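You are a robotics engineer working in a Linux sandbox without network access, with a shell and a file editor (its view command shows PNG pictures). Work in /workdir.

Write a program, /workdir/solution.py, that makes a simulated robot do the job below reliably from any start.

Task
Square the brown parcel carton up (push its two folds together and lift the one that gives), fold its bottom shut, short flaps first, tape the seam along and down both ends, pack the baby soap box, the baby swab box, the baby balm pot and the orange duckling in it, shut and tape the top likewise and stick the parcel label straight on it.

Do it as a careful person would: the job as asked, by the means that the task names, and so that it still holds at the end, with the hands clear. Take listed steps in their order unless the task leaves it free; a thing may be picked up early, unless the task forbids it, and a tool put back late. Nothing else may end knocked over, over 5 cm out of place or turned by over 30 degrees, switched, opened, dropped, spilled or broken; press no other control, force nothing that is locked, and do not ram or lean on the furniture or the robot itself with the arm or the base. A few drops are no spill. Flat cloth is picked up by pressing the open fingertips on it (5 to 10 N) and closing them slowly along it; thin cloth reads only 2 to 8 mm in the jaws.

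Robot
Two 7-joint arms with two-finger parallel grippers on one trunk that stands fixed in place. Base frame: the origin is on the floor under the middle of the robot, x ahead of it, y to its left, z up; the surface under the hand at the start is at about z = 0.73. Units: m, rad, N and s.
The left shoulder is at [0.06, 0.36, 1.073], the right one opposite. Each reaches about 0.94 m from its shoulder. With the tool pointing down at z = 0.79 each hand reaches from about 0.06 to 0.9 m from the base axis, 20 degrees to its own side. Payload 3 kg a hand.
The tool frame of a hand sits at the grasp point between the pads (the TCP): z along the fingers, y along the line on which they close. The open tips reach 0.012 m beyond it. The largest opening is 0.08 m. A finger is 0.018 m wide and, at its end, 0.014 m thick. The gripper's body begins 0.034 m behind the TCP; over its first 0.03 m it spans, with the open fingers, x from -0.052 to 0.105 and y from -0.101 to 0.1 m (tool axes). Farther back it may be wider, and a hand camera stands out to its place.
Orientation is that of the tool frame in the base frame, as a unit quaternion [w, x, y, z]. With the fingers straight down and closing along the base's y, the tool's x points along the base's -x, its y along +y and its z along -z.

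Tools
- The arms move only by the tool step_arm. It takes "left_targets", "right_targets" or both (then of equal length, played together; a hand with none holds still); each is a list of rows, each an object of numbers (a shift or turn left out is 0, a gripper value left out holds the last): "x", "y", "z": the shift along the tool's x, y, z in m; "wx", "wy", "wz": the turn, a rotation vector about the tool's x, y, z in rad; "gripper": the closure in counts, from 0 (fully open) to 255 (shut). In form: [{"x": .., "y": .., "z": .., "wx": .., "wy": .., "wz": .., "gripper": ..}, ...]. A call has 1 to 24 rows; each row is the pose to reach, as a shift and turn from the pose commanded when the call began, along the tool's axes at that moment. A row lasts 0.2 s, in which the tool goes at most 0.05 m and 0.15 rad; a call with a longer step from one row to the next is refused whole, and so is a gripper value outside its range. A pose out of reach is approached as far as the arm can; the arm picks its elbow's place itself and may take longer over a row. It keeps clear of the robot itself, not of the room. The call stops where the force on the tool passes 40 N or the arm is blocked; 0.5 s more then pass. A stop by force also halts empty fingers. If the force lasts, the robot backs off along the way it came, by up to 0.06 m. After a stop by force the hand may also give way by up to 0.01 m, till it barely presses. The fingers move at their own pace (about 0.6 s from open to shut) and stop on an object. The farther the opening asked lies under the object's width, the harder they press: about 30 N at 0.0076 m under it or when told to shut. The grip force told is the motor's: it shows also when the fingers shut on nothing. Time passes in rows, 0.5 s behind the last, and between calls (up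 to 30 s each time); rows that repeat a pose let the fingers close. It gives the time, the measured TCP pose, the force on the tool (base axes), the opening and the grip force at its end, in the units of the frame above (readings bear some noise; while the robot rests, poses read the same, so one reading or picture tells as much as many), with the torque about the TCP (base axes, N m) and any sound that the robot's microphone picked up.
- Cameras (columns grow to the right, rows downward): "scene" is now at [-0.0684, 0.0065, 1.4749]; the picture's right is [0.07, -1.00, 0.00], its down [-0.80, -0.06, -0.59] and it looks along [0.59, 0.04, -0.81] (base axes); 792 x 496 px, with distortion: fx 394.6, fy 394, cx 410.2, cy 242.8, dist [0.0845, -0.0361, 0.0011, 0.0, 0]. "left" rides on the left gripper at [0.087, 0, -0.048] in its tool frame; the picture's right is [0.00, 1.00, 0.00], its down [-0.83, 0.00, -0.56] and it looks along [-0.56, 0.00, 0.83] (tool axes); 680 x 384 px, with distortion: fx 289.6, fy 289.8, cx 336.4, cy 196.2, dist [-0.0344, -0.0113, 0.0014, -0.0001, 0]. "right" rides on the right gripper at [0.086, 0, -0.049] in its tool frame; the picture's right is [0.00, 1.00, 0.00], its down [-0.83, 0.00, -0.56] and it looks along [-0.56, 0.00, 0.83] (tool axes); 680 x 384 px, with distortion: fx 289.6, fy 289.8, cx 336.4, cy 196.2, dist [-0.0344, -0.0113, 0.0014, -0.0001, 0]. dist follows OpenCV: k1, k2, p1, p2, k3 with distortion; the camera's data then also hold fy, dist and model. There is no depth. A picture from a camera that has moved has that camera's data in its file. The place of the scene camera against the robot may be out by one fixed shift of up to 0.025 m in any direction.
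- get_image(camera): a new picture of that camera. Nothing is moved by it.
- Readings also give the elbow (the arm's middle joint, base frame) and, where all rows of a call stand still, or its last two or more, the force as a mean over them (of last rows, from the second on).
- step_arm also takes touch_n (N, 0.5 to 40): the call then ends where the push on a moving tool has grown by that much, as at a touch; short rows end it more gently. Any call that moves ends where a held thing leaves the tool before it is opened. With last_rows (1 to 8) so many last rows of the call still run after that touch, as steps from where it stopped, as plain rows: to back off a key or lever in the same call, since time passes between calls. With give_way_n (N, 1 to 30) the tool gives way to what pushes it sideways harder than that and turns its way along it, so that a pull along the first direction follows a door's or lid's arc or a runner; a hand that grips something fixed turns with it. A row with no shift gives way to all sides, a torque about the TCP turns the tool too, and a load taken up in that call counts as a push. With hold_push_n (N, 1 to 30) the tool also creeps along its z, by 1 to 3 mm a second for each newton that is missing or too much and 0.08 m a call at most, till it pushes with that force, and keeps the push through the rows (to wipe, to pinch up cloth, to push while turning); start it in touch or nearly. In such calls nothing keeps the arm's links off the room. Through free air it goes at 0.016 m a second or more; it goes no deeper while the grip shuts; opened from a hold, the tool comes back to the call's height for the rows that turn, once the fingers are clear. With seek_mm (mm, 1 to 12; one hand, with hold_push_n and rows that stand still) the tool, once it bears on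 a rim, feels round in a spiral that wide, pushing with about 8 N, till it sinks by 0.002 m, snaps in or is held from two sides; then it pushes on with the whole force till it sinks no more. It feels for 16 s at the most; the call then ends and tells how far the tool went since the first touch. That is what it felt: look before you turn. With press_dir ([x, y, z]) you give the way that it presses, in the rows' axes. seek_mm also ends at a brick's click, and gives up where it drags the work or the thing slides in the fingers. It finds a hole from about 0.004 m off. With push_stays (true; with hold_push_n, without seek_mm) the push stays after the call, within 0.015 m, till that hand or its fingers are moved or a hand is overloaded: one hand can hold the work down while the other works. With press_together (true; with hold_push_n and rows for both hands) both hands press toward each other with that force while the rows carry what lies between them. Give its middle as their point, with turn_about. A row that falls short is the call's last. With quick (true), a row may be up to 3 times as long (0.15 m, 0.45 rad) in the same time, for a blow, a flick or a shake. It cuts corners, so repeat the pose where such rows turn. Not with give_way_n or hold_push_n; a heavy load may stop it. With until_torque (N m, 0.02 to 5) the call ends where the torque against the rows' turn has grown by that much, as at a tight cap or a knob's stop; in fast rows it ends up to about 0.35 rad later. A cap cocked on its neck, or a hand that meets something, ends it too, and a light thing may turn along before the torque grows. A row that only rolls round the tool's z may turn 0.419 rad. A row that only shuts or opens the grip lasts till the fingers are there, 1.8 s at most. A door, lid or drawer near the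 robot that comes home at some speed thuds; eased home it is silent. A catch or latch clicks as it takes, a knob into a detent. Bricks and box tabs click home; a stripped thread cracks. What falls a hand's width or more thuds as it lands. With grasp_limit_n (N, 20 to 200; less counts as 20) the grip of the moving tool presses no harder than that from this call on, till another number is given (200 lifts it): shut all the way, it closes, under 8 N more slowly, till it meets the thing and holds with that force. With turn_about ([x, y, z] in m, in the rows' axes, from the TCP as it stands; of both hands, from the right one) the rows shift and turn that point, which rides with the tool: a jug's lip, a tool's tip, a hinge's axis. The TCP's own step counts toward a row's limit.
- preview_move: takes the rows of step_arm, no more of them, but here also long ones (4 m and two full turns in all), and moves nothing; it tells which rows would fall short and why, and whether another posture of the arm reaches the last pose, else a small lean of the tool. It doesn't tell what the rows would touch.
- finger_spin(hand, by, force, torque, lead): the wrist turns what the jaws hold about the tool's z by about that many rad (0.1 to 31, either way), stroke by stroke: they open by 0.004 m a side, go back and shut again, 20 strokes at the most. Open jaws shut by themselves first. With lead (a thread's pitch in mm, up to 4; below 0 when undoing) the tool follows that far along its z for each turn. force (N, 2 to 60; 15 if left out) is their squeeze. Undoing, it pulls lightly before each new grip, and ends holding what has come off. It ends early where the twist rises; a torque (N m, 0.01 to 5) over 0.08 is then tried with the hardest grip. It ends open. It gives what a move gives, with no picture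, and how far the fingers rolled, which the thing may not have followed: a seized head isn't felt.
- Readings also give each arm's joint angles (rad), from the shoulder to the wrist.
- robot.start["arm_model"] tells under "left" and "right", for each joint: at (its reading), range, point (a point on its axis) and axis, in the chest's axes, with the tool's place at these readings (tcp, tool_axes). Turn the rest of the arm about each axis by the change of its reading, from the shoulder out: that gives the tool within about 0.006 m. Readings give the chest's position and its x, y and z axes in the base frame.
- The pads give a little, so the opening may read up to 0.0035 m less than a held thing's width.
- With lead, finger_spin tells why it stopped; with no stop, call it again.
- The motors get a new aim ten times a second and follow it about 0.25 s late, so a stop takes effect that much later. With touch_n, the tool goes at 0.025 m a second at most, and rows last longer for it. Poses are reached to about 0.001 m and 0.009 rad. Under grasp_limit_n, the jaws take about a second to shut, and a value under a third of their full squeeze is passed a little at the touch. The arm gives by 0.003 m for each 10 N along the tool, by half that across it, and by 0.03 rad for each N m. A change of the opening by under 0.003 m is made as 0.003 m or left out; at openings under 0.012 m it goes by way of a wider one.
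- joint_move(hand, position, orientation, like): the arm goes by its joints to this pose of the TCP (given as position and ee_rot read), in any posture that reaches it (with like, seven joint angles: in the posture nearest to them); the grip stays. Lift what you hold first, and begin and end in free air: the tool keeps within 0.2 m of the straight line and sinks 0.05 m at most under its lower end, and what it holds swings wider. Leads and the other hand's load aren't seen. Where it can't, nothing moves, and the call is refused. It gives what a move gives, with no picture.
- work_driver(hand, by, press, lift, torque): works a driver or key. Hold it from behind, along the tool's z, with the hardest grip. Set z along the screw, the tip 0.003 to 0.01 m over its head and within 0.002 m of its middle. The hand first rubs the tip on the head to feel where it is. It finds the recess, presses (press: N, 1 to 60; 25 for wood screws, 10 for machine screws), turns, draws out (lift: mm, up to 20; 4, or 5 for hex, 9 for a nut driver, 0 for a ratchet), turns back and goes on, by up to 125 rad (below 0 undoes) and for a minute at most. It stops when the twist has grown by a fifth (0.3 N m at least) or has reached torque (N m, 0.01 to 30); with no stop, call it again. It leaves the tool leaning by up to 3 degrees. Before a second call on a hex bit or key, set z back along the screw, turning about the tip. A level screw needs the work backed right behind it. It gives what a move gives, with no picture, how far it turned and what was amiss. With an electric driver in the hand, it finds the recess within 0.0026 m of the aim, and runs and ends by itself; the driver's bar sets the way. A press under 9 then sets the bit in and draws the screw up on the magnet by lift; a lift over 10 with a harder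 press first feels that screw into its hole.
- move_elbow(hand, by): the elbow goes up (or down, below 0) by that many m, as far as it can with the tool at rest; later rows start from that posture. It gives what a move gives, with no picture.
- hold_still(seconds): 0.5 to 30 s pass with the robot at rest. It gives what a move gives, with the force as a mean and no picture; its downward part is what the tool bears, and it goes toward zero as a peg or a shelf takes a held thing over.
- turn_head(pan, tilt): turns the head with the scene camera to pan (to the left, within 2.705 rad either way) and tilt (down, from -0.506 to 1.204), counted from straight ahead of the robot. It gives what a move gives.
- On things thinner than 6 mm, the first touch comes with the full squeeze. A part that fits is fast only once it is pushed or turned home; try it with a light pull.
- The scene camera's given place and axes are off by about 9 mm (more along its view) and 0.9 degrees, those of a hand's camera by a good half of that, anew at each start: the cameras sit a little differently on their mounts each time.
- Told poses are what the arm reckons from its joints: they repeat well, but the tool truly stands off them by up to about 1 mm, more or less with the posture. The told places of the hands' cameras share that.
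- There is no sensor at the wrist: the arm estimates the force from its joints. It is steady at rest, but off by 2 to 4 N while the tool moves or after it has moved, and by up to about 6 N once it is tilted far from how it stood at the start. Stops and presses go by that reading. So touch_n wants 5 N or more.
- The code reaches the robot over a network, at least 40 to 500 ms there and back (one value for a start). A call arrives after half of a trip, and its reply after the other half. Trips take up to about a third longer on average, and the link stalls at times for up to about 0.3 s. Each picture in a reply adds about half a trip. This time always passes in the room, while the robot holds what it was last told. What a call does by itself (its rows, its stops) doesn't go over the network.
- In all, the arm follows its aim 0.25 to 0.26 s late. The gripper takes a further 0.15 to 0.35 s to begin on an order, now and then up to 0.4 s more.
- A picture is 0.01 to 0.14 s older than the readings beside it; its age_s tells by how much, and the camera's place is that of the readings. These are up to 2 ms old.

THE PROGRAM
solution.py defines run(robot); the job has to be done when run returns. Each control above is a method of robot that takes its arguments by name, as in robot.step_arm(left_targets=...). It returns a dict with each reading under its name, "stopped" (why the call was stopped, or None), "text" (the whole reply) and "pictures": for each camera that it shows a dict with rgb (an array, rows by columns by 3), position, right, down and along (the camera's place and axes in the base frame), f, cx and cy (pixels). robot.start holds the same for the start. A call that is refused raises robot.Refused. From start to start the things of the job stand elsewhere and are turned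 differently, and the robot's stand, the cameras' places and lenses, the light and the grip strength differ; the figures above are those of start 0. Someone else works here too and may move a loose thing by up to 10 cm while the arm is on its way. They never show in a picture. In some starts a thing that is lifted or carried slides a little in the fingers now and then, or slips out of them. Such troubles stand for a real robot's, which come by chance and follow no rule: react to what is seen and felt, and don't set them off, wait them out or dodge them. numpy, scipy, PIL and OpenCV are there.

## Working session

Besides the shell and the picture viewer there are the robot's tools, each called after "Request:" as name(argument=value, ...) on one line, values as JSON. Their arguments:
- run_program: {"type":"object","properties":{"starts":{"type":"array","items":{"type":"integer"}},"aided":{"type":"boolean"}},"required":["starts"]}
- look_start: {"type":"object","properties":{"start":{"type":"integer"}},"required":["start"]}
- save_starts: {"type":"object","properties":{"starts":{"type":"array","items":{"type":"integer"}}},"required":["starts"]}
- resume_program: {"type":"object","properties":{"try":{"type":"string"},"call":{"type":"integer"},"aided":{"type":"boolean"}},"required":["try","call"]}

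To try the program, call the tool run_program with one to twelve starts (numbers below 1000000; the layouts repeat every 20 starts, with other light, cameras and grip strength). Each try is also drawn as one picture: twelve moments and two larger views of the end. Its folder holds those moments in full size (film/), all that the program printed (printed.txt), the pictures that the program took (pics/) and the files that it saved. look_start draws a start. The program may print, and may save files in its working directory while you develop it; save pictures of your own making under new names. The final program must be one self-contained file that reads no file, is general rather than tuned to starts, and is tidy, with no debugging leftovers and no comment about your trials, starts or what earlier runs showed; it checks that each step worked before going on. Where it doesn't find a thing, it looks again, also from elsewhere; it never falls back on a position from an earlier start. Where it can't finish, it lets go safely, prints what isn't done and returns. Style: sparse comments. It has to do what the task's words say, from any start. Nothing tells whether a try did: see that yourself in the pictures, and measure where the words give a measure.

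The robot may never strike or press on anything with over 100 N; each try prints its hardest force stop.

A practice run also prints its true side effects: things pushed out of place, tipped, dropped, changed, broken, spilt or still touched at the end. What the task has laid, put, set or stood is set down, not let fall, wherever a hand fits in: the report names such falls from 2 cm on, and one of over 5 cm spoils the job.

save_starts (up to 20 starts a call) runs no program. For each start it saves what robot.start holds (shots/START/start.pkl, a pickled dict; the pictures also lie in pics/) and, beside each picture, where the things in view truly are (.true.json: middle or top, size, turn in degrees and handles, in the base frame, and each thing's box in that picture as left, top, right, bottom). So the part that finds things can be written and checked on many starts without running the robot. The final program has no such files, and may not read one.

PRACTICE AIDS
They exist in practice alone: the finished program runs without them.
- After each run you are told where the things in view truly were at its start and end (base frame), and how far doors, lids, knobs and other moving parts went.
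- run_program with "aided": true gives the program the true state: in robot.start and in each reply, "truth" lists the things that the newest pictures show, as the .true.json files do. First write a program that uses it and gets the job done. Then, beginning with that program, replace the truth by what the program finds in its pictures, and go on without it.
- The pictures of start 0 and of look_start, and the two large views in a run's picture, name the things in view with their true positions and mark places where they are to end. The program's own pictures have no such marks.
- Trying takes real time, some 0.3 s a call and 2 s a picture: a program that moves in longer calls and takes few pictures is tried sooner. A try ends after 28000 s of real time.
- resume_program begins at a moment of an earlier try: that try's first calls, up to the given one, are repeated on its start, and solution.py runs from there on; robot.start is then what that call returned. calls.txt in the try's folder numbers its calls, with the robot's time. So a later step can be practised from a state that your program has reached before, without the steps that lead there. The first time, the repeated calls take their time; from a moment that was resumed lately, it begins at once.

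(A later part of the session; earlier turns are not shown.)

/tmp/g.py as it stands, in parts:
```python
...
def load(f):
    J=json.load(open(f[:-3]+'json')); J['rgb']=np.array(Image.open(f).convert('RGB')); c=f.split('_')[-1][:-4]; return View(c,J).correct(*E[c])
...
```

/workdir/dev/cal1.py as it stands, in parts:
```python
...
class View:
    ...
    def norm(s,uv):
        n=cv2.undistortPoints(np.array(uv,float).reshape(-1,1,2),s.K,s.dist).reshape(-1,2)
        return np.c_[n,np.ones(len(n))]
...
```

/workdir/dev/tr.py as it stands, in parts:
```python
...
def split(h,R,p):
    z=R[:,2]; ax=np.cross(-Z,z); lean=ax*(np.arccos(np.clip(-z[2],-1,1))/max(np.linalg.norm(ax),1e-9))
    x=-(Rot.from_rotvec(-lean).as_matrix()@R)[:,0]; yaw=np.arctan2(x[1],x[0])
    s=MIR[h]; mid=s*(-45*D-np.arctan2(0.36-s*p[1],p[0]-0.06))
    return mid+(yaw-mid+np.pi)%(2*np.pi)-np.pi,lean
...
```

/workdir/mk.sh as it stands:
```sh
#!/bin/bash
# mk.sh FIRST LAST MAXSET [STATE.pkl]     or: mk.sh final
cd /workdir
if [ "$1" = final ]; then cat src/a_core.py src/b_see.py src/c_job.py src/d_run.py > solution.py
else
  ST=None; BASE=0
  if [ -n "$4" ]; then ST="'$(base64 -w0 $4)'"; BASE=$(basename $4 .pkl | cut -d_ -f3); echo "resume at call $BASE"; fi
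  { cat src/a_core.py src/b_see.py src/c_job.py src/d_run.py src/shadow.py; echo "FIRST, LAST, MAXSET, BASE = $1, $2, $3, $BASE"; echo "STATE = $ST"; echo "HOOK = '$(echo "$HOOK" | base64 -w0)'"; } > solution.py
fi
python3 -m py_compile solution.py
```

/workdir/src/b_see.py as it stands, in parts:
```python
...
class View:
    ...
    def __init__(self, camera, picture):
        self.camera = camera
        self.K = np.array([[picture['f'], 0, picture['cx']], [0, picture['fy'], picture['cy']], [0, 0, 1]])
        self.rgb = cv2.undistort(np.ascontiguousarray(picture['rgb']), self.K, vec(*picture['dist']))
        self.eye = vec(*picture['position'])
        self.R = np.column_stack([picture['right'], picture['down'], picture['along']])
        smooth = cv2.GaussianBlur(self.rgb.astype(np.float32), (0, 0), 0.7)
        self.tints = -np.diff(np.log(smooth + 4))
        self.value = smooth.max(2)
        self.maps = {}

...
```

Request:
resume_program(try="106_start68", call=226, aided=true)

```text
start 68: the program ran to its end; ended at 811 s after 157 calls; force stops 0; side effects: none; picture: runs/117_start68/film.png
truly, at the start (base frame, m): brown parcel carton middle [0.467, -0.281, 0.732], turned -15.0 degrees; baby soap box middle [0.479, 0.072, 0.754], turned 152.0 degrees; brown parcel carton inside top [0.454, -0.329, 0.808], turned -15.0 degrees; baby swab box middle [0.413, 0.193, 0.759], turned 162.0 degrees; baby balm pot middle [0.512, 0.153, 0.758], turned 68.0 degrees; orange duckling middle [0.38, 0.112, 0.761], turned -2.0 degrees; parcel label middle [0.717, 0.096, 0.805], turned -85.0 degrees; brown parcel carton left wall middle [0.438, -0.273, 0.738], turned to 2.0 degrees (shut 90.0, open 0.0); brown parcel carton left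 bottom flap middle [0.414, -0.36, 0.738], turned to 0.0 degrees (shut 90.0, open 0.0); brown parcel carton front bottom flap middle [0.442, -0.372, 0.732], turned to 0.0 degrees (shut 90.0, open 0.0); brown parcel carton left top flap middle [0.461, -0.186, 0.738], turned to 0.0 degrees (shut 90.0, open 0.0); brown parcel carton front top flap middle [0.491, -0.191, 0.732], turned to 0.0 degrees (shut 90.0, open 0.0); brown parcel carton back wall middle [0.611, -0.321, 0.741], turned to 178.0 degrees (shut 90.0, open 0.0); gift board middle [0.444, 0.132, 0.734], turned 68.0 degrees; brown parcel carton back bottom flap middle [0.587, -0.411, 0.741], turned to 0.0 degrees (shut 90.0, open 0.0); label feeder middle [0.743, 0.098, 0.767], turned -85.0 degrees
truly, at the end (base frame, m): brown parcel carton middle [0.435, -0.099, 0.861], turned -149.0 degrees; baby soap box middle [0.479, 0.072, 0.754], turned 152.0 degrees; brown parcel carton inside top [0.474, -0.165, 0.911], turned -149.0 degrees; baby swab box middle [0.413, 0.193, 0.759], turned 162.0 degrees; baby balm pot middle [0.512, 0.153, 0.758], turned 68.0 degrees; orange duckling middle [0.38, 0.112, 0.761], turned -2.0 degrees; parcel label middle [0.717, 0.096, 0.805], turned -85.0 degrees; brown parcel carton left bottom flap middle [0.532, -0.131, 0.913], turned to 89.9 degrees (shut 90.0, open 0.0); brown parcel carton back bottom flap middle [0.492, -0.199, 0.917], turned to 90.2 degrees (shut 90.0, open 0.0); brown parcel carton left wall middle [0.565, -0.112, 0.861], turned to 89.5 degrees (shut 90.0, open 0.0); brown parcel carton front bottom flap middle [0.454, -0.132, 0.917], turned to 90.3 degrees (shut 90.0, open 0.0); brown parcel carton back wall middle [0.512, -0.232, 0.861], turned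 to 90.5 degrees (shut 90.0, open 0.0); brown parcel carton right bottom flap middle [0.414, -0.201, 0.913], turned to 89.9 degrees (shut 90.0, open 0.0); brown parcel carton left top flap middle [0.566, -0.111, 0.772], turned to -1.3 degrees (shut 90.0, open 0.0); brown parcel carton right wall middle [0.381, -0.22, 0.861], turned to 89.5 degrees (shut 90.0, open 0.0); brown parcel carton front top flap middle [0.435, -0.1, 0.768], turned to 1.0 degrees (shut 90.0, open 0.0)
truly, parts that move: brown parcel carton left wall turns from 90 (shut) to 0 (open) degrees: 2 at the start, 2 to 135 on the way, 89.5 at the end; brown parcel carton left bottom flap turns from 90 (shut) to 0 (open) degrees: 0 at the start, 0 to 112.5 on the way, 89.9 at the end; brown parcel carton front bottom flap turns from 90 (shut) to 0 (open) degrees: 0 at the start, -0.3 to 90.3 on the way, 90.3 at the end; brown parcel carton left top flap turns from 90 (shut) to 0 (open) degrees: 0 at the start, -1.7 to 0 on the way, -1.3 at the end; brown parcel carton front top flap turns from 90 (shut) to 0 (open) degrees: 0 at the start, -0.3 to 2.2 on the way, 1 at the end; brown parcel carton back wall turns from 90 (shut) to 0 (open) degrees: 178 at the start, 45 to 178 on the way, 90.5 at the end; brown parcel carton back bottom flap turns from 90 (shut) to 0 (open) degrees: 0 at the start, -15.1 to 90.3 on the way, 90.2 at the end; brown parcel carton back top flap turns from 90 (shut) to 0 (open) degrees: 0 at the start, -0.6 to 2.4 on the way, 1.5 at the end
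While trying to tape the bottom: the gun is not in the hand
    at 244 step:1792 seal:1397 lay_gun:979 tip_over:1033
done 4 call 383 t=810
```

```bash
cd /workdir; grep -v confirm runs/117_start68/full.txt | cut -c1-150; python3 - <<'E'
import json
L=[json.loads(l) for l in open('/workdir/runs/117_start68/log.jsonl')]
for d in L:
    if 'tip_over' in d['at']: print(d['n'],d['at'][-28:],[round(x,3) for x in d['tool']['right'][0]],round(d['tool']['right'][3],3),d['tool']['right'][4],d['stopped'] and d['stopped'][:40],d['T'].get('blue tape gun'))
E
```

```text
== 4 tape the bottom call 226 t=441
  231 find carton 0.473 -0.167 30 88 85 78 45 54 err 1 -1 -0 -1 -2 -10 -0 2 share 0.66
  241 find gun 0.859 -0.208 41 err 244 88 4 share 0.37
    at 244 step:1792 seal:1397 lay_gun:979 tip_over:1033
== 4 tape the bottom call 247 t=483
  251 find carton 0.473 -0.167 29 89 85 69 56 56 err 1 -1 -1 -0 -2 -18 10 4 share 0.64
  273 find gun 0.617 -0.334 -138 err -2 -27 0 share 0.71
== 4 tape the bottom call 284 t=590
  288 find carton 0.472 -0.166 29 89 84 80 47 57 err 1 -1 -1 -1 -3 -7 2 5 share 0.67
  298 find gun 0.656 -0.568 14 err -1 -2 -1 share 0.99
== 4 tape the bottom call 310 t=640
  316 find carton 0.473 -0.167 30 88 85 86 48 61 err 1 -2 -0 -1 -2 -2 2 8 share 0.66
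  326 find gun 0.650 -0.661 -0 err -0 -1 -0 share 0.98
== 4 tape the bottom call 327 t=677
  331 find carton 0.473 -0.167 30 88 84 84 48 61 err 1 -1 0 -2 -3 -4 2 8 share 0.69
  334 find gun 0.650 -0.661 -0 err -0 -1 -0 share 0.99
== 4 tape the bottom call 372 t=789
  379 find carton 0.474 -0.167 30 91 90 90 87 83 err 0 -2 -1 2 -0 -0 -3 -8 share 0.70
242 97>lay_gun:979>tip_over:1031 [0.701, -0.269, 1.08] 0.08 [2.3, -0.9, -0.4] None {'centre': [0.758, -0.251, 0.81], 'yaw': -143.0, 'tilt': 90}
243 97>lay_gun:979>tip_over:1031 [0.75, -0.258, 0.876] 0.08 [1.8, 0.4, 0.9] None {'centre': [0.758, -0.251, 0.81], 'yaw': -143.0, 'tilt': 90}
244 97>lay_gun:979>tip_over:1032 [0.75, -0.258, 0.849] 0.08 [2.6, 0.2, 0.5] stopped in row 7 (right hand): the force {'centre': [0.76, -0.249, 0.807], 'yaw': -138.0, 'tilt': 90}
274 97>lay_gun:979>tip_over:1031 [0.726, -0.281, 1.08] 0.08 [1.0, -0.2, -0.8] None {'centre': [0.758, -0.25, 0.807], 'yaw': -138.0, 'tilt': 90}
275 97>lay_gun:979>tip_over:1031 [0.727, -0.281, 0.875] 0.08 [-0.7, -0.9, -1.0] None {'centre': [0.758, -0.25, 0.807], 'yaw': -138.0, 'tilt': 90}
276 97>lay_gun:979>tip_over:1032 [0.726, -0.281, 0.815] 0.08 [-0.8, -0.7, 0.3] None {'centre': [0.758, -0.25, 0.807], 'yaw': -138.0, 'tilt': 90}
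277 97>lay_gun:979>tip_over:1032 [0.726, -0.281, 0.815] 0.054 [-0.9, -0.9, 0.2] None {'centre': [0.76, -0.252, 0.807], 'yaw': -137.0, 'tilt': 90}
278 97>lay_gun:979>tip_over:1036 [0.726, -0.281, 1.1] 0.054 [-1.0, -0.5, -4.2] None {'centre': [0.76, -0.252, 1.093], 'yaw': -137.0, 'tilt': 90}
279 97>lay_gun:979>tip_over:1036 [0.588, -0.488, 0.922] 0.054 [-0.5, 0.9, -4.4] None {'centre': [0.549, -0.467, 0.914], 'yaw': -24.0, 'tilt': 90}
280 97>lay_gun:979>tip_over:1036 [0.588, -0.488, 0.835] 0.054 [-0.5, 0.9, -4.7] None {'centre': [0.549, -0.467, 0.827], 'yaw': -24.0, 'tilt': 90}
281 97>lay_gun:979>tip_over:1037 [0.559, -0.55, 0.812] 0.054 [-3.3, 1.4, -6.7] None {'centre': [0.522, -0.524, 0.807], 'yaw': -7.0, 'tilt': 45}
282 97>lay_gun:979>tip_over:1038 [0.559, -0.55, 0.811] 0.08 [-3.1, 0.3, -4.0] None {'centre': [0.5, -0.54, 0.779], 'yaw': 17.0, 'tilt': 42}
283 97>lay_gun:979>tip_over:1039 [0.577, -0.619, 0.865] 0.08 [-2.0, 1.7, -2.9] None {'centre': [0.508, -0.554, 0.759], 'yaw': 15.0, 'tilt': 0}
284 97>lay_gun:979>tip_over:1040 [0.576, -0.618, 1.081] 0.08 [-1.9, 0.0, -1.8] None {'centre': [0.508, -0.554, 0.759], 'yaw': 15.0, 'tilt': 0}
```

```bash
cd /workdir; cp -r src src_117; ./mk.sh final; cp solution.py old/final_118.py
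```

```text
(no output)
```

Request:
run_program(starts=[220,221,222,223,224,225,226,227,228,229])

```text
start 220: the program ran to its end; ended at 1429 s after 688 calls; force stops 0; side effects: none; picture: runs/118_start220/film.png
truly, at the start (base frame, m): brown parcel carton middle [0.424, -0.065, 0.732], turned -23.0 degrees; baby soap box middle [0.461, 0.292, 0.754], turned -127.0 degrees; brown parcel carton inside top [0.404, -0.111, 0.808], turned -23.0 degrees; baby swab box middle [0.33, 0.246, 0.759], turned -117.0 degrees; baby balm pot middle [0.386, 0.338, 0.758], turned 149.0 degrees; orange duckling middle [0.405, 0.2, 0.761], turned 79.0 degrees; parcel label middle [0.627, 0.282, 0.805], turned -103.0 degrees; brown parcel carton back wall middle [0.562, -0.124, 0.741], turned to 178.0 degrees (shut 90.0, open 0.0); brown parcel carton right top flap middle [0.625, -0.053, 0.734], turned to -0.0 degrees (shut 90.0, open 0.0); brown parcel carton back top flap middle [0.599, -0.038, 0.741], turned to 0.0 degrees (shut 90.0, open 0.0); brown parcel carton back bottom flap middle [0.525, -0.21, 0.741], turned to 0.0 degrees (shut 90.0, open 0.0); parcel leaflet middle [0.878, -0.044, 0.863], turned -81.0 degrees; label feeder middle [0.652, 0.276, 0.767], turned -103.0 degrees; gift board middle [0.396, 0.267, 0.734], turned 149.0 degrees; brown parcel carton front top flap middle [0.461, 0.021, 0.732], turned to 0.0 degrees (shut 90.0, open 0.0); brown parcel carton left wall middle [0.396, -0.053, 0.738], turned to 2.0 degrees (shut 90.0, open 0.0)
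truly, at the end (base frame, m): brown parcel carton middle [0.441, -0.229, 0.787], turned 165.0 degrees; parcel label middle [0.474, -0.129, 0.845], turned -106.0 degrees; blue tape gun middle [0.423, -0.376, 0.759], turned 1.0 degrees
truly, parts that move: brown parcel carton back wall turns from 90 (shut) to 0 (open) degrees: 178 at the start, 45 to 178 on the way, 90.3 at the end; brown parcel carton right top flap turns from 90 (shut) to 0 (open) degrees: -0 at the start, -80.7 to 112.8 on the way, 89.9 at the end; brown parcel carton back top flap turns from 90 (shut) to 0 (open) degrees: 0 at the start, -79.8 to 90.3 on the way, 90.2 at the end; brown parcel carton back bottom flap turns from 90 (shut) to 0 (open) degrees: 0 at the start, -24.4 to 90.3 on the way, 90 at the end; brown parcel carton front top flap turns from 90 (shut) to 0 (open) degrees: 0 at the start, -79.1 to 90.3 on the way, 90.1 at the end; brown parcel carton left wall turns from 90 (shut) to 0 (open) degrees: 2 at the start, 2 to 135 on the way, 89.7 at the end; brown parcel carton front bottom flap turns from 90 (shut) to 0 (open) degrees: 0 at the start, -0.2 to 90.3 on the way, 90 at the end; brown parcel carton left bottom flap turns from 90 (shut) to 0 (open) degrees: 0 at the start, 0 to 112 on the way, 89.7 at the end
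The parcel is packed, taped and labelled.

start 221: the program ran to its end; ended at 1609 s after 717 calls; force stops 0; side effects: baby swab box was let fall 2 cm into its place; picture: runs/118_start221/film.png
truly, at the start (base frame, m): brown parcel carton middle [0.42, -0.332, 0.732], turned -24.0 degrees; baby soap box middle [0.4, 0.111, 0.754], turned -51.0 degrees; brown parcel carton inside top [0.4, -0.378, 0.808], turned -24.0 degrees; baby swab box middle [0.413, -0.027, 0.759], turned -41.0 degrees; baby balm pot middle [0.337, 0.049, 0.758], turned -135.0 degrees; orange duckling middle [0.475, 0.035, 0.761], turned 155.0 degrees; parcel label middle [0.617, 0.084, 0.805], turned -96.0 degrees; brown parcel carton front bottom flap middle [0.382, -0.418, 0.732], turned to 0.0 degrees (shut 90.0, open 0.0); brown parcel carton left bottom flap middle [0.357, -0.402, 0.738], turned to 0.0 degrees (shut 90.0, open 0.0); blue tape gun middle [0.422, -0.579, 0.759], turned -1.0 degrees; brown parcel carton back bottom flap middle [0.52, -0.479, 0.741], turned to 0.0 degrees (shut 90.0, open 0.0); brown parcel carton left wall middle [0.393, -0.32, 0.738], turned to 2.0 degrees (shut 90.0, open 0.0); brown parcel carton back wall middle [0.558, -0.393, 0.741], turned to 178.0 degrees (shut 90.0, open 0.0); label feeder middle [0.642, 0.081, 0.767], turned -96.0 degrees; brown parcel carton left top flap middle [0.429, -0.238, 0.738], turned to 0.0 degrees (shut 90.0, open 0.0); brown parcel carton front top flap middle [0.458, -0.246, 0.732], turned to 0.0 degrees (shut 90.0, open 0.0)
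truly, at the end (base frame, m): brown parcel carton middle [0.448, -0.317, 0.787], turned 165.0 degrees; parcel label middle [0.472, -0.213, 0.845], turned -106.0 degrees; blue tape gun middle [0.421, -0.58, 0.759], turned 0.0 degrees; brown parcel carton front top flap middle [0.458, -0.28, 0.843], turned to 89.7 degrees (shut 90.0, open 0.0)
truly, parts that move: brown parcel carton front bottom flap turns from 90 (shut) to 0 (open) degrees: 0 at the start, -0.4 to 90.3 on the way, 90 at the end; brown parcel carton left bottom flap turns from 90 (shut) to 0 (open) degrees: 0 at the start, 0 to 112.5 on the way, 89.7 at the end; brown parcel carton back bottom flap turns from 90 (shut) to 0 (open) degrees: 0 at the start, -25 to 90.3 on the way, 90 at the end; brown parcel carton left wall turns from 90 (shut) to 0 (open) degrees: 2 at the start, 2 to 135 on the way, 89.8 at the end; brown parcel carton back wall turns from 90 (shut) to 0 (open) degrees: 178 at the start, 45 to 178 on the way, 90.2 at the end; brown parcel carton left top flap turns from 90 (shut) to 0 (open) degrees: 0 at the start, -80.9 to 110.9 on the way, 89.7 at the end; brown parcel carton front top flap turns from 90 (shut) to 0 (open) degrees: 0 at the start, -79 to 90.3 on the way, 89.7 at the end; brown parcel carton back top flap turns from 90 (shut) to 0 (open) degrees: 0 at the start, -79.8 to 90.3 on the way, 89.8 at the end
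The parcel is packed, taped and labelled.

start 222: the program ran to its end; ended at 1600 s after 746 calls; force stops 0; side effects: none; picture: runs/118_start222/film.png
truly, at the start (base frame, m): brown parcel carton middle [0.546, -0.271, 0.732], turned 28.0 degrees; baby soap box middle [0.502, 0.198, 0.754], turned 25.0 degrees; brown parcel carton inside top [0.57, -0.315, 0.808], turned 28.0 degrees; baby swab box middle [0.639, 0.177, 0.759], turned 35.0 degrees; baby balm pot middle [0.547, 0.122, 0.758], turned -59.0 degrees; orange duckling middle [0.594, 0.253, 0.761], turned -129.0 degrees; parcel label middle [0.81, 0.045, 0.805], turned -84.0 degrees; brown parcel carton left wall middle [0.52, -0.285, 0.738], turned to 2.0 degrees (shut 90.0, open 0.0); brown parcel carton left top flap middle [0.477, -0.206, 0.738], turned to 0.0 degrees (shut 90.0, open 0.0); brown parcel carton left bottom flap middle [0.562, -0.365, 0.738], turned to 0.0 degrees (shut 90.0, open 0.0); gift board middle [0.571, 0.189, 0.734], turned -59.0 degrees; brown parcel carton front top flap middle [0.502, -0.189, 0.732], turned to 0.0 degrees (shut 90.0, open 0.0); brown parcel carton front bottom flap middle [0.591, -0.354, 0.732], turned to 0.0 degrees (shut 90.0, open 0.0); brown parcel carton back wall middle [0.678, -0.2, 0.741], turned to 178.0 degrees (shut 90.0, open 0.0); brown parcel carton back top flap middle [0.634, -0.118, 0.741], turned to 0.0 degrees (shut 90.0, open 0.0); brown parcel carton back bottom flap middle [0.723, -0.283, 0.741], turned to 0.0 degrees (shut 90.0, open 0.0)
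truly, at the end (base frame, m): brown parcel carton middle [0.458, -0.229, 0.787], turned 165.0 degrees; parcel label middle [0.484, -0.129, 0.845], turned -105.0 degrees; blue tape gun middle [0.584, -0.587, 0.759], turned 0.0 degrees
truly, parts that move: brown parcel carton left wall turns from 90 (shut) to 0 (open) degrees: 2 at the start, 2 to 135 on the way, 89.5 at the end; brown parcel carton left top flap turns from 90 (shut) to 0 (open) degrees: 0 at the start, -80.3 to 111.6 on the way, 89.9 at the end; brown parcel carton left bottom flap turns from 90 (shut) to 0 (open) degrees: 0 at the start, 0 to 112.2 on the way, 89.7 at the end; brown parcel carton front top flap turns from 90 (shut) to 0 (open) degrees: 0 at the start, -79.1 to 90.3 on the way, 90.2 at the end; brown parcel carton front bottom flap turns from 90 (shut) to 0 (open) degrees: 0 at the start, 0 to 90.3 on the way, 90 at the end; brown parcel carton back wall turns from 90 (shut) to 0 (open) degrees: 178 at the start, 45 to 178 on the way, 90.5 at the end; brown parcel carton back top flap turns from 90 (shut) to 0 (open) degrees: 0 at the start, -80.2 to 90.3 on the way, 90.2 at the end; brown parcel carton back bottom flap turns from 90 (shut) to 0 (open) degrees: 0 at the start, -18.4 to 90.3 on the way, 90 at the end
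While trying to pack the baby balm pot: the carton has been moved
The parcel is packed, taped and labelled.

start 223: the program ran to its end; ended at 1450 s after 716 calls; force stops 1, the hardest at 40 N; side effects: none; picture: runs/118_start223/film.png
truly, at the start (base frame, m): brown parcel carton middle [0.449, -0.151, 0.732], turned 6.0 degrees; baby soap box middle [0.328, 0.264, 0.754], turned 49.0 degrees; brown parcel carton inside top [0.454, -0.201, 0.808], turned 6.0 degrees; baby swab box middle [0.462, 0.3, 0.759], turned 59.0 degrees; baby balm pot middle [0.4, 0.213, 0.758], turned -35.0 degrees; orange duckling middle [0.39, 0.351, 0.761], turned -105.0 degrees; parcel label middle [0.613, 0.196, 0.805], turned -104.0 degrees; brown parcel carton back bottom flap middle [0.608, -0.23, 0.741], turned to 0.0 degrees (shut 90.0, open 0.0); brown parcel carton back wall middle [0.599, -0.137, 0.741], turned to 178.0 degrees (shut 90.0, open 0.0); brown parcel carton front bottom flap middle [0.459, -0.245, 0.732], turned to 0.0 degrees (shut 90.0, open 0.0); brown parcel carton left bottom flap middle [0.428, -0.244, 0.738], turned to 0.0 degrees (shut 90.0, open 0.0); label feeder middle [0.639, 0.19, 0.767], turned -104.0 degrees; brown parcel carton left wall middle [0.419, -0.154, 0.738], turned to 2.0 degrees (shut 90.0, open 0.0); parcel leaflet middle [0.829, -0.249, 0.863], turned -98.0 degrees; brown parcel carton back top flap middle [0.589, -0.043, 0.741], turned to 0.0 degrees (shut 90.0, open 0.0); gift board middle [0.395, 0.284, 0.734], turned -35.0 degrees
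truly, at the end (base frame, m): brown parcel carton middle [0.439, -0.23, 0.787], turned 165.0 degrees; parcel label middle [0.471, -0.127, 0.845], turned -106.0 degrees; blue tape gun middle [0.418, -0.458, 0.759], turned -7.0 degrees; gift board middle [0.395, 0.284, 0.734], turned -35.0 degrees
truly, parts that move: brown parcel carton back bottom flap turns from 90 (shut) to 0 (open) degrees: 0 at the start, -24.9 to 90.3 on the way, 90 at the end; brown parcel carton back wall turns from 90 (shut) to 0 (open) degrees: 178 at the start, 45 to 178 on the way, 90.6 at the end; brown parcel carton front bottom flap turns from 90 (shut) to 0 (open) degrees: 0 at the start, 0 to 90.3 on the way, 90 at the end; brown parcel carton left bottom flap turns from 90 (shut) to 0 (open) degrees: 0 at the start, 0 to 113.5 on the way, 89.7 at the end; brown parcel carton left wall turns from 90 (shut) to 0 (open) degrees: 2 at the start, 2 to 135 on the way, 89.4 at the end; brown parcel carton back top flap turns from 90 (shut) to 0 (open) degrees: 0 at the start, -80.4 to 90.3 on the way, 90.2 at the end; brown parcel carton left top flap turns from 90 (shut) to 0 (open) degrees: 0 at the start, -80.3 to 112.4 on the way, 89.9 at the end; brown parcel carton front top flap turns from 90 (shut) to 0 (open) degrees: 0 at the start, -79.7 to 90.3 on the way, 90.1 at the end
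While trying to pack the baby soap box: stopped in row 4 (left hand): the held thing left the tool; the commanded pose is now the measured one
The parcel is packed, taped and labelled.

start 224: the program ran to its end; ended at 1394 s after 688 calls; force stops 0; side effects: none; picture: runs/118_start224/film.png
truly, at the start (base frame, m): brown parcel carton middle [0.494, -0.246, 0.732], turned 9.0 degrees; baby soap box middle [0.547, 0.275, 0.754], turned -97.0 degrees; brown parcel carton inside top [0.502, -0.295, 0.808], turned 9.0 degrees; baby swab box middle [0.457, 0.17, 0.759], turned -87.0 degrees; baby balm pot middle [0.459, 0.277, 0.758], turned 179.0 degrees; orange duckling middle [0.545, 0.168, 0.761], turned 109.0 degrees; parcel label middle [0.697, 0.198, 0.805], turned -92.0 degrees; brown parcel carton left bottom flap middle [0.479, -0.34, 0.738], turned to 0.0 degrees (shut 90.0, open 0.0); brown parcel carton front bottom flap middle [0.509, -0.339, 0.732], turned to 0.0 degrees (shut 90.0, open 0.0); brown parcel carton left wall middle [0.465, -0.251, 0.738], turned to 2.0 degrees (shut 90.0, open 0.0); label feeder middle [0.723, 0.197, 0.767], turned -92.0 degrees; gift board middle [0.503, 0.221, 0.734], turned 179.0 degrees; brown parcel carton back bottom flap middle [0.657, -0.315, 0.741], turned to 0.0 degrees (shut 90.0, open 0.0); blue tape gun middle [0.539, -0.478, 0.759], turned 0.0 degrees; brown parcel carton back wall middle [0.642, -0.222, 0.741], turned to 178.0 degrees (shut 90.0, open 0.0); brown parcel carton left top flap middle [0.45, -0.163, 0.738], turned to 0.0 degrees (shut 90.0, open 0.0)
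truly, at the end (base frame, m): brown parcel carton middle [0.44, -0.229, 0.787], turned 165.0 degrees; parcel label middle [0.471, -0.127, 0.845], turned -106.0 degrees; blue tape gun middle [0.538, -0.477, 0.759], turned 1.0 degrees
truly, parts that move: brown parcel carton left bottom flap turns from 90 (shut) to 0 (open) degrees: 0 at the start, 0 to 113.7 on the way, 89.7 at the end; brown parcel carton front bottom flap turns from 90 (shut) to 0 (open) degrees: 0 at the start, -0.3 to 90.3 on the way, 90 at the end; brown parcel carton left wall turns from 90 (shut) to 0 (open) degrees: 2 at the start, 2 to 135 on the way, 89.7 at the end; brown parcel carton back bottom flap turns from 90 (shut) to 0 (open) degrees: 0 at the start, -24 to 90.3 on the way, 90 at the end; brown parcel carton back wall turns from 90 (shut) to 0 (open) degrees: 178 at the start, 45 to 178 on the way, 90.3 at the end; brown parcel carton left top flap turns from 90 (shut) to 0 (open) degrees: 0 at the start, -79.9 to 111.6 on the way, 89.8 at the end; brown parcel carton front top flap turns from 90 (shut) to 0 (open) degrees: 0 at the start, -79.4 to 90.3 on the way, 90.1 at the end; brown parcel carton back top flap turns from 90 (shut) to 0 (open) degrees: 0 at the start, -79.7 to 90.3 on the way, 90.2 at the end
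The parcel is packed, taped and labelled.

start 225: the program ran to its end; ended at 1773 s after 771 calls; force stops 0; side effects: none; picture: runs/118_start225/film.png
truly, at the start (base frame, m): brown parcel carton middle [0.363, -0.131, 0.732], turned 0.0 degrees; baby soap box middle [0.385, 0.268, 0.754], turned -38.0 degrees; brown parcel carton inside top [0.363, -0.18, 0.808], turned 0.0 degrees; baby swab box middle [0.43, 0.137, 0.759], turned -28.0 degrees; baby balm pot middle [0.339, 0.194, 0.758], turned -122.0 degrees; orange duckling middle [0.476, 0.212, 0.761], turned 168.0 degrees; parcel label middle [0.613, 0.176, 0.805], turned -76.0 degrees; brown parcel carton back bottom flap middle [0.513, -0.225, 0.741], turned to 0.0 degrees (shut 90.0, open 0.0); brown parcel carton back wall middle [0.513, -0.131, 0.741], turned to 178.0 degrees (shut 90.0, open 0.0); brown parcel carton front bottom flap middle [0.363, -0.225, 0.732], turned to 0.0 degrees (shut 90.0, open 0.0); label feeder middle [0.638, 0.182, 0.767], turned -76.0 degrees; brown parcel carton left bottom flap middle [0.333, -0.221, 0.738], turned to 0.0 degrees (shut 90.0, open 0.0); brown parcel carton back top flap middle [0.513, -0.037, 0.741], turned to 0.0 degrees (shut 90.0, open 0.0); brown parcel carton left wall middle [0.333, -0.131, 0.738], turned to 2.0 degrees (shut 90.0, open 0.0); brown parcel carton right top flap middle [0.543, -0.041, 0.734], turned to -0.0 degrees (shut 90.0, open 0.0); gift board middle [0.409, 0.203, 0.734], turned -122.0 degrees
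truly, at the end (base frame, m): brown parcel carton middle [0.441, -0.231, 0.787], turned 165.0 degrees; parcel label middle [0.468, -0.128, 0.846], turned -106.0 degrees; blue tape gun middle [0.435, -0.471, 0.759], turned -11.0 degrees
truly, parts that move: brown parcel carton back bottom flap turns from 90 (shut) to 0 (open) degrees: 0 at the start, -25.3 to 90.3 on the way, 90 at the end; brown parcel carton back wall turns from 90 (shut) to 0 (open) degrees: 178 at the start, 45 to 178 on the way, 90.3 at the end; brown parcel carton front bottom flap turns from 90 (shut) to 0 (open) degrees: 0 at the start, -0.5 to 90.3 on the way, 90 at the end; brown parcel carton left bottom flap turns from 90 (shut) to 0 (open) degrees: 0 at the start, 0 to 112.5 on the way, 89.7 at the end; brown parcel carton back top flap turns from 90 (shut) to 0 (open) degrees: 0 at the start, -79.9 to 90.3 on the way, 89.5 at the end; brown parcel carton left wall turns from 90 (shut) to 0 (open) degrees: 2 at the start, 2 to 135 on the way, 89.7 at the end; brown parcel carton right top flap turns from 90 (shut) to 0 (open) degrees: -0 at the start, -80.7 to 113.4 on the way, 89.7 at the end; brown parcel carton front top flap turns from 90 (shut) to 0 (open) degrees: 0 at the start, -79.1 to 90.3 on the way, 89.5 at the end
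While trying to tape the bottom: stopped in row 5 (right hand): the held thing left the tool; the commanded pose is now the measured one
While trying to pack the baby swab box: the baby swab box has been moved
The parcel is packed, taped and labelled.

start 226: the program ran to its end; ended at 1548 s after 722 calls; force stops 0; side effects: none; picture: runs/118_start226/film.png
truly, at the start (base frame, m): brown parcel carton middle [0.532, -0.016, 0.732], turned -10.0 degrees; baby soap box middle [0.502, 0.373, 0.754], turned -58.0 degrees; brown parcel carton inside top [0.523, -0.065, 0.808], turned -10.0 degrees; baby swab box middle [0.499, 0.235, 0.759], turned -48.0 degrees; baby balm pot middle [0.433, 0.319, 0.758], turned -142.0 degrees; orange duckling middle [0.568, 0.289, 0.761], turned 148.0 degrees; parcel label middle [0.717, 0.199, 0.805], turned -74.0 degrees; gift board middle [0.503, 0.303, 0.734], turned -142.0 degrees; brown parcel carton back bottom flap middle [0.662, -0.135, 0.741], turned to 0.0 degrees (shut 90.0, open 0.0); brown parcel carton front bottom flap middle [0.515, -0.108, 0.732], turned to 0.0 degrees (shut 90.0, open 0.0); brown parcel carton left bottom flap middle [0.486, -0.099, 0.738], turned to 0.0 degrees (shut 90.0, open 0.0); brown parcel carton back wall middle [0.679, -0.043, 0.741], turned to 178.0 degrees (shut 90.0, open 0.0); brown parcel carton left wall middle [0.502, -0.01, 0.738], turned to 2.0 degrees (shut 90.0, open 0.0); brown parcel carton back top flap middle [0.696, 0.049, 0.741], turned to 0.0 degrees (shut 90.0, open 0.0); label feeder middle [0.742, 0.207, 0.767], turned -74.0 degrees; blue tape gun middle [0.57, -0.415, 0.759], turned -22.0 degrees
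truly, at the end (base frame, m): brown parcel carton middle [0.444, -0.231, 0.787], turned 165.0 degrees; parcel label middle [0.474, -0.131, 0.845], turned -105.0 degrees; gift board middle [0.503, 0.303, 0.734], turned -142.0 degrees; blue tape gun middle [0.57, -0.418, 0.759], turned -22.0 degrees
truly, parts that move: brown parcel carton back bottom flap turns from 90 (shut) to 0 (open) degrees: 0 at the start, -15.8 to 90.3 on the way, 90 at the end; brown parcel carton front bottom flap turns from 90 (shut) to 0 (open) degrees: 0 at the start, -0.3 to 90.3 on the way, 90 at the end; brown parcel carton left bottom flap turns from 90 (shut) to 0 (open) degrees: 0 at the start, 0 to 113.4 on the way, 89.7 at the end; brown parcel carton back wall turns from 90 (shut) to 0 (open) degrees: 178 at the start, 45 to 178 on the way, 91.1 at the end; brown parcel carton left wall turns from 90 (shut) to 0 (open) degrees: 2 at the start, 2 to 135 on the way, 88.9 at the end; brown parcel carton back top flap turns from 90 (shut) to 0 (open) degrees: 0 at the start, -79.7 to 90.3 on the way, 90.2 at the end; brown parcel carton left top flap turns from 90 (shut) to 0 (open) degrees: 0 at the start, -80.4 to 113.5 on the way, 89.9 at the end; brown parcel carton front top flap turns from 90 (shut) to 0 (open) degrees: 0 at the start, -79.8 to 90.3 on the way, 90.2 at the end
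While trying to pack the baby swab box: the baby swab box has been moved
The parcel is packed, taped and labelled.

start 227: the program ran to its end; ended at 1531 s after 677 calls; force stops 0; side effects: none; picture: runs/118_start227/film.png
truly, at the start (base frame, m): brown parcel carton middle [0.432, -0.179, 0.732], turned 21.0 degrees; baby soap box middle [0.371, 0.173, 0.754], turned 33.0 degrees; brown parcel carton inside top [0.45, -0.225, 0.808], turned 21.0 degrees; baby swab box middle [0.509, 0.172, 0.759], turned 43.0 degrees; baby balm pot middle [0.426, 0.105, 0.758], turned -51.0 degrees; orange duckling middle [0.454, 0.24, 0.761], turned -121.0 degrees; parcel label middle [0.726, 0.147, 0.805], turned -113.0 degrees; label feeder middle [0.75, 0.136, 0.767], turned -113.0 degrees; gift board middle [0.441, 0.174, 0.734], turned -51.0 degrees; brown parcel carton left bottom flap middle [0.436, -0.274, 0.738], turned to 0.0 degrees (shut 90.0, open 0.0); brown parcel carton front bottom flap middle [0.466, -0.267, 0.732], turned to 0.0 degrees (shut 90.0, open 0.0); brown parcel carton left wall middle [0.404, -0.19, 0.738], turned to 2.0 degrees (shut 90.0, open 0.0); blue tape gun middle [0.497, -0.474, 0.759], turned 18.0 degrees; brown parcel carton back bottom flap middle [0.606, -0.213, 0.741], turned to 0.0 degrees (shut 90.0, open 0.0); brown parcel carton right top flap middle [0.568, -0.03, 0.734], turned to -0.0 degrees (shut 90.0, open 0.0); brown parcel carton back top flap middle [0.539, -0.038, 0.741], turned to 0.0 degrees (shut 90.0, open 0.0)
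truly, at the end (base frame, m): brown parcel carton middle [0.43, -0.228, 0.787], turned 164.0 degrees; parcel label middle [0.478, -0.131, 0.845], turned -105.0 degrees; blue tape gun middle [0.498, -0.473, 0.759], turned 18.0 degrees
truly, parts that move: brown parcel carton left bottom flap turns from 90 (shut) to 0 (open) degrees: 0 at the start, 0 to 111.7 on the way, 89.7 at the end; brown parcel carton front bottom flap turns from 90 (shut) to 0 (open) degrees: 0 at the start, 0 to 90.3 on the way, 90 at the end; brown parcel carton left wall turns from 90 (shut) to 0 (open) degrees: 2 at the start, 2 to 135 on the way, 89.2 at the end; brown parcel carton back bottom flap turns from 90 (shut) to 0 (open) degrees: 0 at the start, -24.6 to 90.3 on the way, 90 at the end; brown parcel carton right top flap turns from 90 (shut) to 0 (open) degrees: -0 at the start, -80.9 to 113.4 on the way, 89.9 at the end; brown parcel carton back top flap turns from 90 (shut) to 0 (open) degrees: 0 at the start, -79.7 to 90.3 on the way, 90.2 at the end; brown parcel carton back wall turns from 90 (shut) to 0 (open) degrees: 178 at the start, 45 to 178 on the way, 90.8 at the end; brown parcel carton left top flap turns from 90 (shut) to 0 (open) degrees: 0 at the start, -79.3 to 109.9 on the way, 89.9 at the end
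While trying to pack the baby balm pot: the baby balm pot has been moved
The parcel is packed, taped and labelled.

start 228: the program ran to its end; ended at 1461 s after 687 calls; force stops 0; side effects: none; picture: runs/118_start228/film.png
truly, at the start (base frame, m): brown parcel carton middle [0.467, -0.281, 0.732], turned -15.0 degrees; baby soap box middle [0.479, 0.072, 0.754], turned 152.0 degrees; brown parcel carton inside top [0.454, -0.329, 0.808], turned -15.0 degrees; baby swab box middle [0.413, 0.193, 0.759], turned 162.0 degrees; baby balm pot middle [0.512, 0.153, 0.758], turned 68.0 degrees; orange duckling middle [0.38, 0.112, 0.761], turned -2.0 degrees; parcel label middle [0.717, 0.096, 0.805], turned -85.0 degrees; brown parcel carton back bottom flap middle [0.587, -0.411, 0.741], turned to 0.0 degrees (shut 90.0, open 0.0); brown parcel carton back wall middle [0.611, -0.321, 0.741], turned to 178.0 degrees (shut 90.0, open 0.0); blue tape gun middle [0.504, -0.521, 0.759], turned -26.0 degrees; gift board middle [0.444, 0.132, 0.734], turned 68.0 degrees; brown parcel carton front bottom flap middle [0.442, -0.372, 0.732], turned to 0.0 degrees (shut 90.0, open 0.0); brown parcel carton left bottom flap middle [0.414, -0.36, 0.738], turned to 0.0 degrees (shut 90.0, open 0.0); brown parcel carton left wall middle [0.438, -0.273, 0.738], turned to 2.0 degrees (shut 90.0, open 0.0); brown parcel carton back top flap middle [0.636, -0.23, 0.741], turned to 0.0 degrees (shut 90.0, open 0.0); brown parcel carton front top flap middle [0.491, -0.191, 0.732], turned to 0.0 degrees (shut 90.0, open 0.0)
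truly, at the end (base frame, m): brown parcel carton middle [0.441, -0.231, 0.787], turned 165.0 degrees; parcel label middle [0.471, -0.128, 0.846], turned -105.0 degrees; blue tape gun middle [0.503, -0.522, 0.759], turned -25.0 degrees
truly, parts that move: brown parcel carton back bottom flap turns from 90 (shut) to 0 (open) degrees: 0 at the start, -24.5 to 90.3 on the way, 90 at the end; brown parcel carton back wall turns from 90 (shut) to 0 (open) degrees: 178 at the start, 45 to 178 on the way, 90.3 at the end; brown parcel carton front bottom flap turns from 90 (shut) to 0 (open) degrees: 0 at the start, 0 to 90.3 on the way, 90 at the end; brown parcel carton left bottom flap turns from 90 (shut) to 0 (open) degrees: 0 at the start, 0 to 114.5 on the way, 89.7 at the end; brown parcel carton left wall turns from 90 (shut) to 0 (open) degrees: 2 at the start, 2 to 135 on the way, 89.7 at the end; brown parcel carton back top flap turns from 90 (shut) to 0 (open) degrees: 0 at the start, -79.8 to 90.3 on the way, 89.4 at the end; brown parcel carton front top flap turns from 90 (shut) to 0 (open) degrees: 0 at the start, -79.5 to 90.3 on the way, 89.3 at the end; brown parcel carton left top flap turns from 90 (shut) to 0 (open) degrees: 0 at the start, -80.5 to 111 on the way, 89.6 at the end
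The parcel is packed, taped and labelled.

start 229: the program ran to its end; ended at 1584 s after 724 calls; force stops 0; side effects: none; picture: runs/118_start229/film.png
truly, at the start (base frame, m): brown parcel carton middle [0.401, -0.064, 0.732], turned -32.0 degrees; baby soap box middle [0.336, 0.271, 0.754], turned 4.0 degrees; brown parcel carton inside top [0.375, -0.106, 0.808], turned -32.0 degrees; baby swab box middle [0.457, 0.202, 0.759], turned 14.0 degrees; baby balm pot middle [0.351, 0.184, 0.758], turned -80.0 degrees; orange duckling middle [0.442, 0.288, 0.761], turned -150.0 degrees; parcel label middle [0.589, 0.231, 0.805], turned -87.0 degrees; brown parcel carton back wall middle [0.529, -0.142, 0.741], turned to 178.0 degrees (shut 90.0, open 0.0); brown parcel carton back bottom flap middle [0.48, -0.222, 0.741], turned to 0.0 degrees (shut 90.0, open 0.0); brown parcel carton back top flap middle [0.578, -0.062, 0.741], turned to 0.0 degrees (shut 90.0, open 0.0); brown parcel carton front bottom flap middle [0.352, -0.144, 0.732], turned to 0.0 degrees (shut 90.0, open 0.0); blue tape gun middle [0.447, -0.416, 0.759], turned 10.0 degrees; label feeder middle [0.615, 0.233, 0.767], turned -87.0 degrees; brown parcel carton left wall middle [0.375, -0.048, 0.738], turned to 2.0 degrees (shut 90.0, open 0.0); brown parcel carton left bottom flap middle [0.328, -0.125, 0.738], turned to 0.0 degrees (shut 90.0, open 0.0); brown parcel carton front top flap middle [0.45, 0.016, 0.732], turned to 0.0 degrees (shut 90.0, open 0.0)
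truly, at the end (base frame, m): brown parcel carton middle [0.441, -0.23, 0.787], turned 164.0 degrees; parcel label middle [0.474, -0.129, 0.845], turned -106.0 degrees; blue tape gun middle [0.447, -0.416, 0.759], turned 10.0 degrees
truly, parts that move: brown parcel carton back wall turns from 90 (shut) to 0 (open) degrees: 178 at the start, 45 to 178 on the way, 90.6 at the end; brown parcel carton back bottom flap turns from 90 (shut) to 0 (open) degrees: 0 at the start, -25.6 to 90.3 on the way, 90 at the end; brown parcel carton back top flap turns from 90 (shut) to 0 (open) degrees: 0 at the start, -79.5 to 90.3 on the way, 90.2 at the end; brown parcel carton front bottom flap turns from 90 (shut) to 0 (open) degrees: 0 at the start, -0.4 to 90.3 on the way, 90 at the end; brown parcel carton left wall turns from 90 (shut) to 0 (open) degrees: 2 at the start, 2 to 135 on the way, 89.4 at the end; brown parcel carton left bottom flap turns from 90 (shut) to 0 (open) degrees: 0 at the start, 0 to 113.5 on the way, 89.7 at the end; brown parcel carton front top flap turns from 90 (shut) to 0 (open) degrees: 0 at the start, -79.7 to 90.3 on the way, 90.1 at the end; brown parcel carton left top flap turns from 90 (shut) to 0 (open) degrees: 0 at the start, -80.4 to 111.2 on the way, 89.9 at the end
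While trying to pack the baby swab box: the baby swab box has been moved
The parcel is packed, taped and labelled.
```

```bash
cd /workdir; python3 dev/fin.py '118_*'; python3 - <<'E'
import cv2,glob,numpy as np
print(sorted(glob.glob('/workdir/runs/118_start220/film/*')), cv2.imread('/workdir/runs/118_start220/film.png').shape)
E
```

```text
(650, 1820, 3)
['/workdir/runs/118_start220/film/00_0s.png', '/workdir/runs/118_start220/film/01_34s.png', '/workdir/runs/118_start220/film/02_96s.png', '/workdir/runs/118_start220/film/03_139s.png', '/workdir/runs/118_start220/film/04_228s.png', '/workdir/runs/118_start220/film/05_323s.png', '/workdir/runs/118_start220/film/06_505s.png', '/workdir/runs/118_start220/film/07_705s.png', '/workdir/runs/118_start220/film/08_876s.png', '/workdir/runs/118_start220/film/09_1028s.png', '/workdir/runs/118_start220/film/10_1271s.png', '/workdir/runs/118_start220/film/11_1429s.png'] (1000, 1280, 3)
```

View /tmp/fin.png

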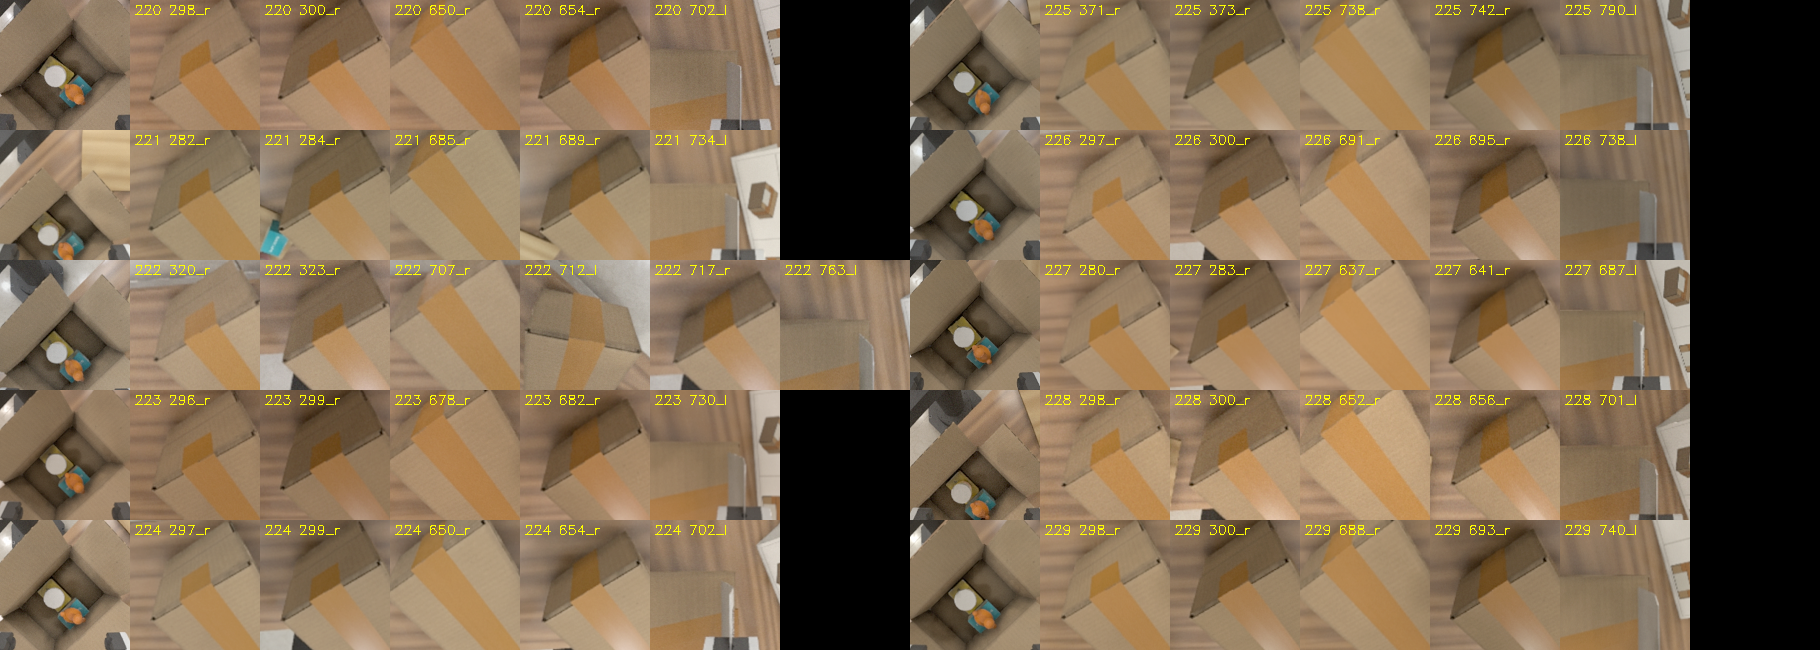

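```bash
cd /workdir; cat > dev/endv.py <<'E'
"""endv.py GLOB: the last picture of the finished parcel in each run"""
import sys,glob,json,cv2,numpy as np
o=[]
for d in [d for p in sys.argv[1:] for d in sorted(glob.glob('/workdir/runs/'+p))]:
    fs=sorted(glob.glob(d+'/pics/*_right.png'),key=lambda f:int(f.split('/')[-1].split('_')[0]))
    for f in fs[::-1]:
        J=json.load(open(f[:-3]+'json')); e=np.array(J['position']); a=np.array(J['along']); h=a*(1,1,0); h/=np.linalg.norm(h)
        if h[0]<-0.6 and e[2]>1.05:
            m=e+0.21*h; m[2]=0.83; q=np.array([J['right'],J['down'],J['along']])@(m-e); px=np.array([J['cx'],J['cy']])+J['f']*q[:2]/q[2]
            im=cv2.resize(cv2.getRectSubPix(cv2.imread(f),(240,190),tuple(map(float,px))),(264,209)); cv2.putText(im,d[-3:],(4,14),0,.5,(0,255,255),1); o.append(im); break
o+=[o[0]*0]*(-len(o)%5)
cv2.imwrite('/tmp/endv.png',np.vstack([np.hstack(o[i:i+5]) for i in range(0,len(o),5)]))
E
python3 dev/endv.py '118_*'; grep -n -i "stop\|force" runs/118_start223/calls.txt | head; sed -n 1,3p runs/118_start221/calls.txt; cat dev/pc.py; ls runs/118_start221/pics | grep left.png | tr '\n' ' '
```

```text
1 1.3 s step_arm
2 4.0 s joint_move
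3 6.3 s joint_move
"""pc.py RUN CALL...: pictures of get_image calls in a run without a log (scene pictures skipped)"""
import sys,glob,json
def pics(run):
    calls=[int(l.split()[0]) for l in open('/workdir/runs/%s/calls.txt'%run) if 'get_image' in l]
    A=sorted((f for f in glob.glob('/workdir/runs/%s/pics/*.png'%run) if not f.split('/')[-1].startswith('000')),key=lambda f:int(f.split('/')[-1].split('_')[0]))
    return calls,A
if __name__=='__main__':
    calls,A=pics(sys.argv[1]); 
    if len(calls)!=len(A): print(len(calls),len(A),file=sys.stderr)
    print(*[A[len(A)-len(calls)+calls.index(int(n))] for n in sys.argv[2:]])
000_left.png 023_left.png 025_left.png 027_left.png 030_left.png 032_left.png 035_left.png 077_left.png 102_left.png 166_left.png 184_left.png 213_left.png 241_left.png 293_left.png 311_left.png 332_left.png 365_left.png 382_left.png 386_left.png 392_left.png 401_left.png 412_left.png 433_left.png 437_left.png 456_left.png 477_left.png 481_left.png 488_left.png 497_left.png 508_left.png 512_left.png 518_left.png 528_left.png 538_left.png 542_left.png 549_left.png 559_left.png 569_left.png 586_left.png 615_left.png 642_left.png 698_left.png 719_left.png 723_left.png 734_left.png 736_left.png 
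```

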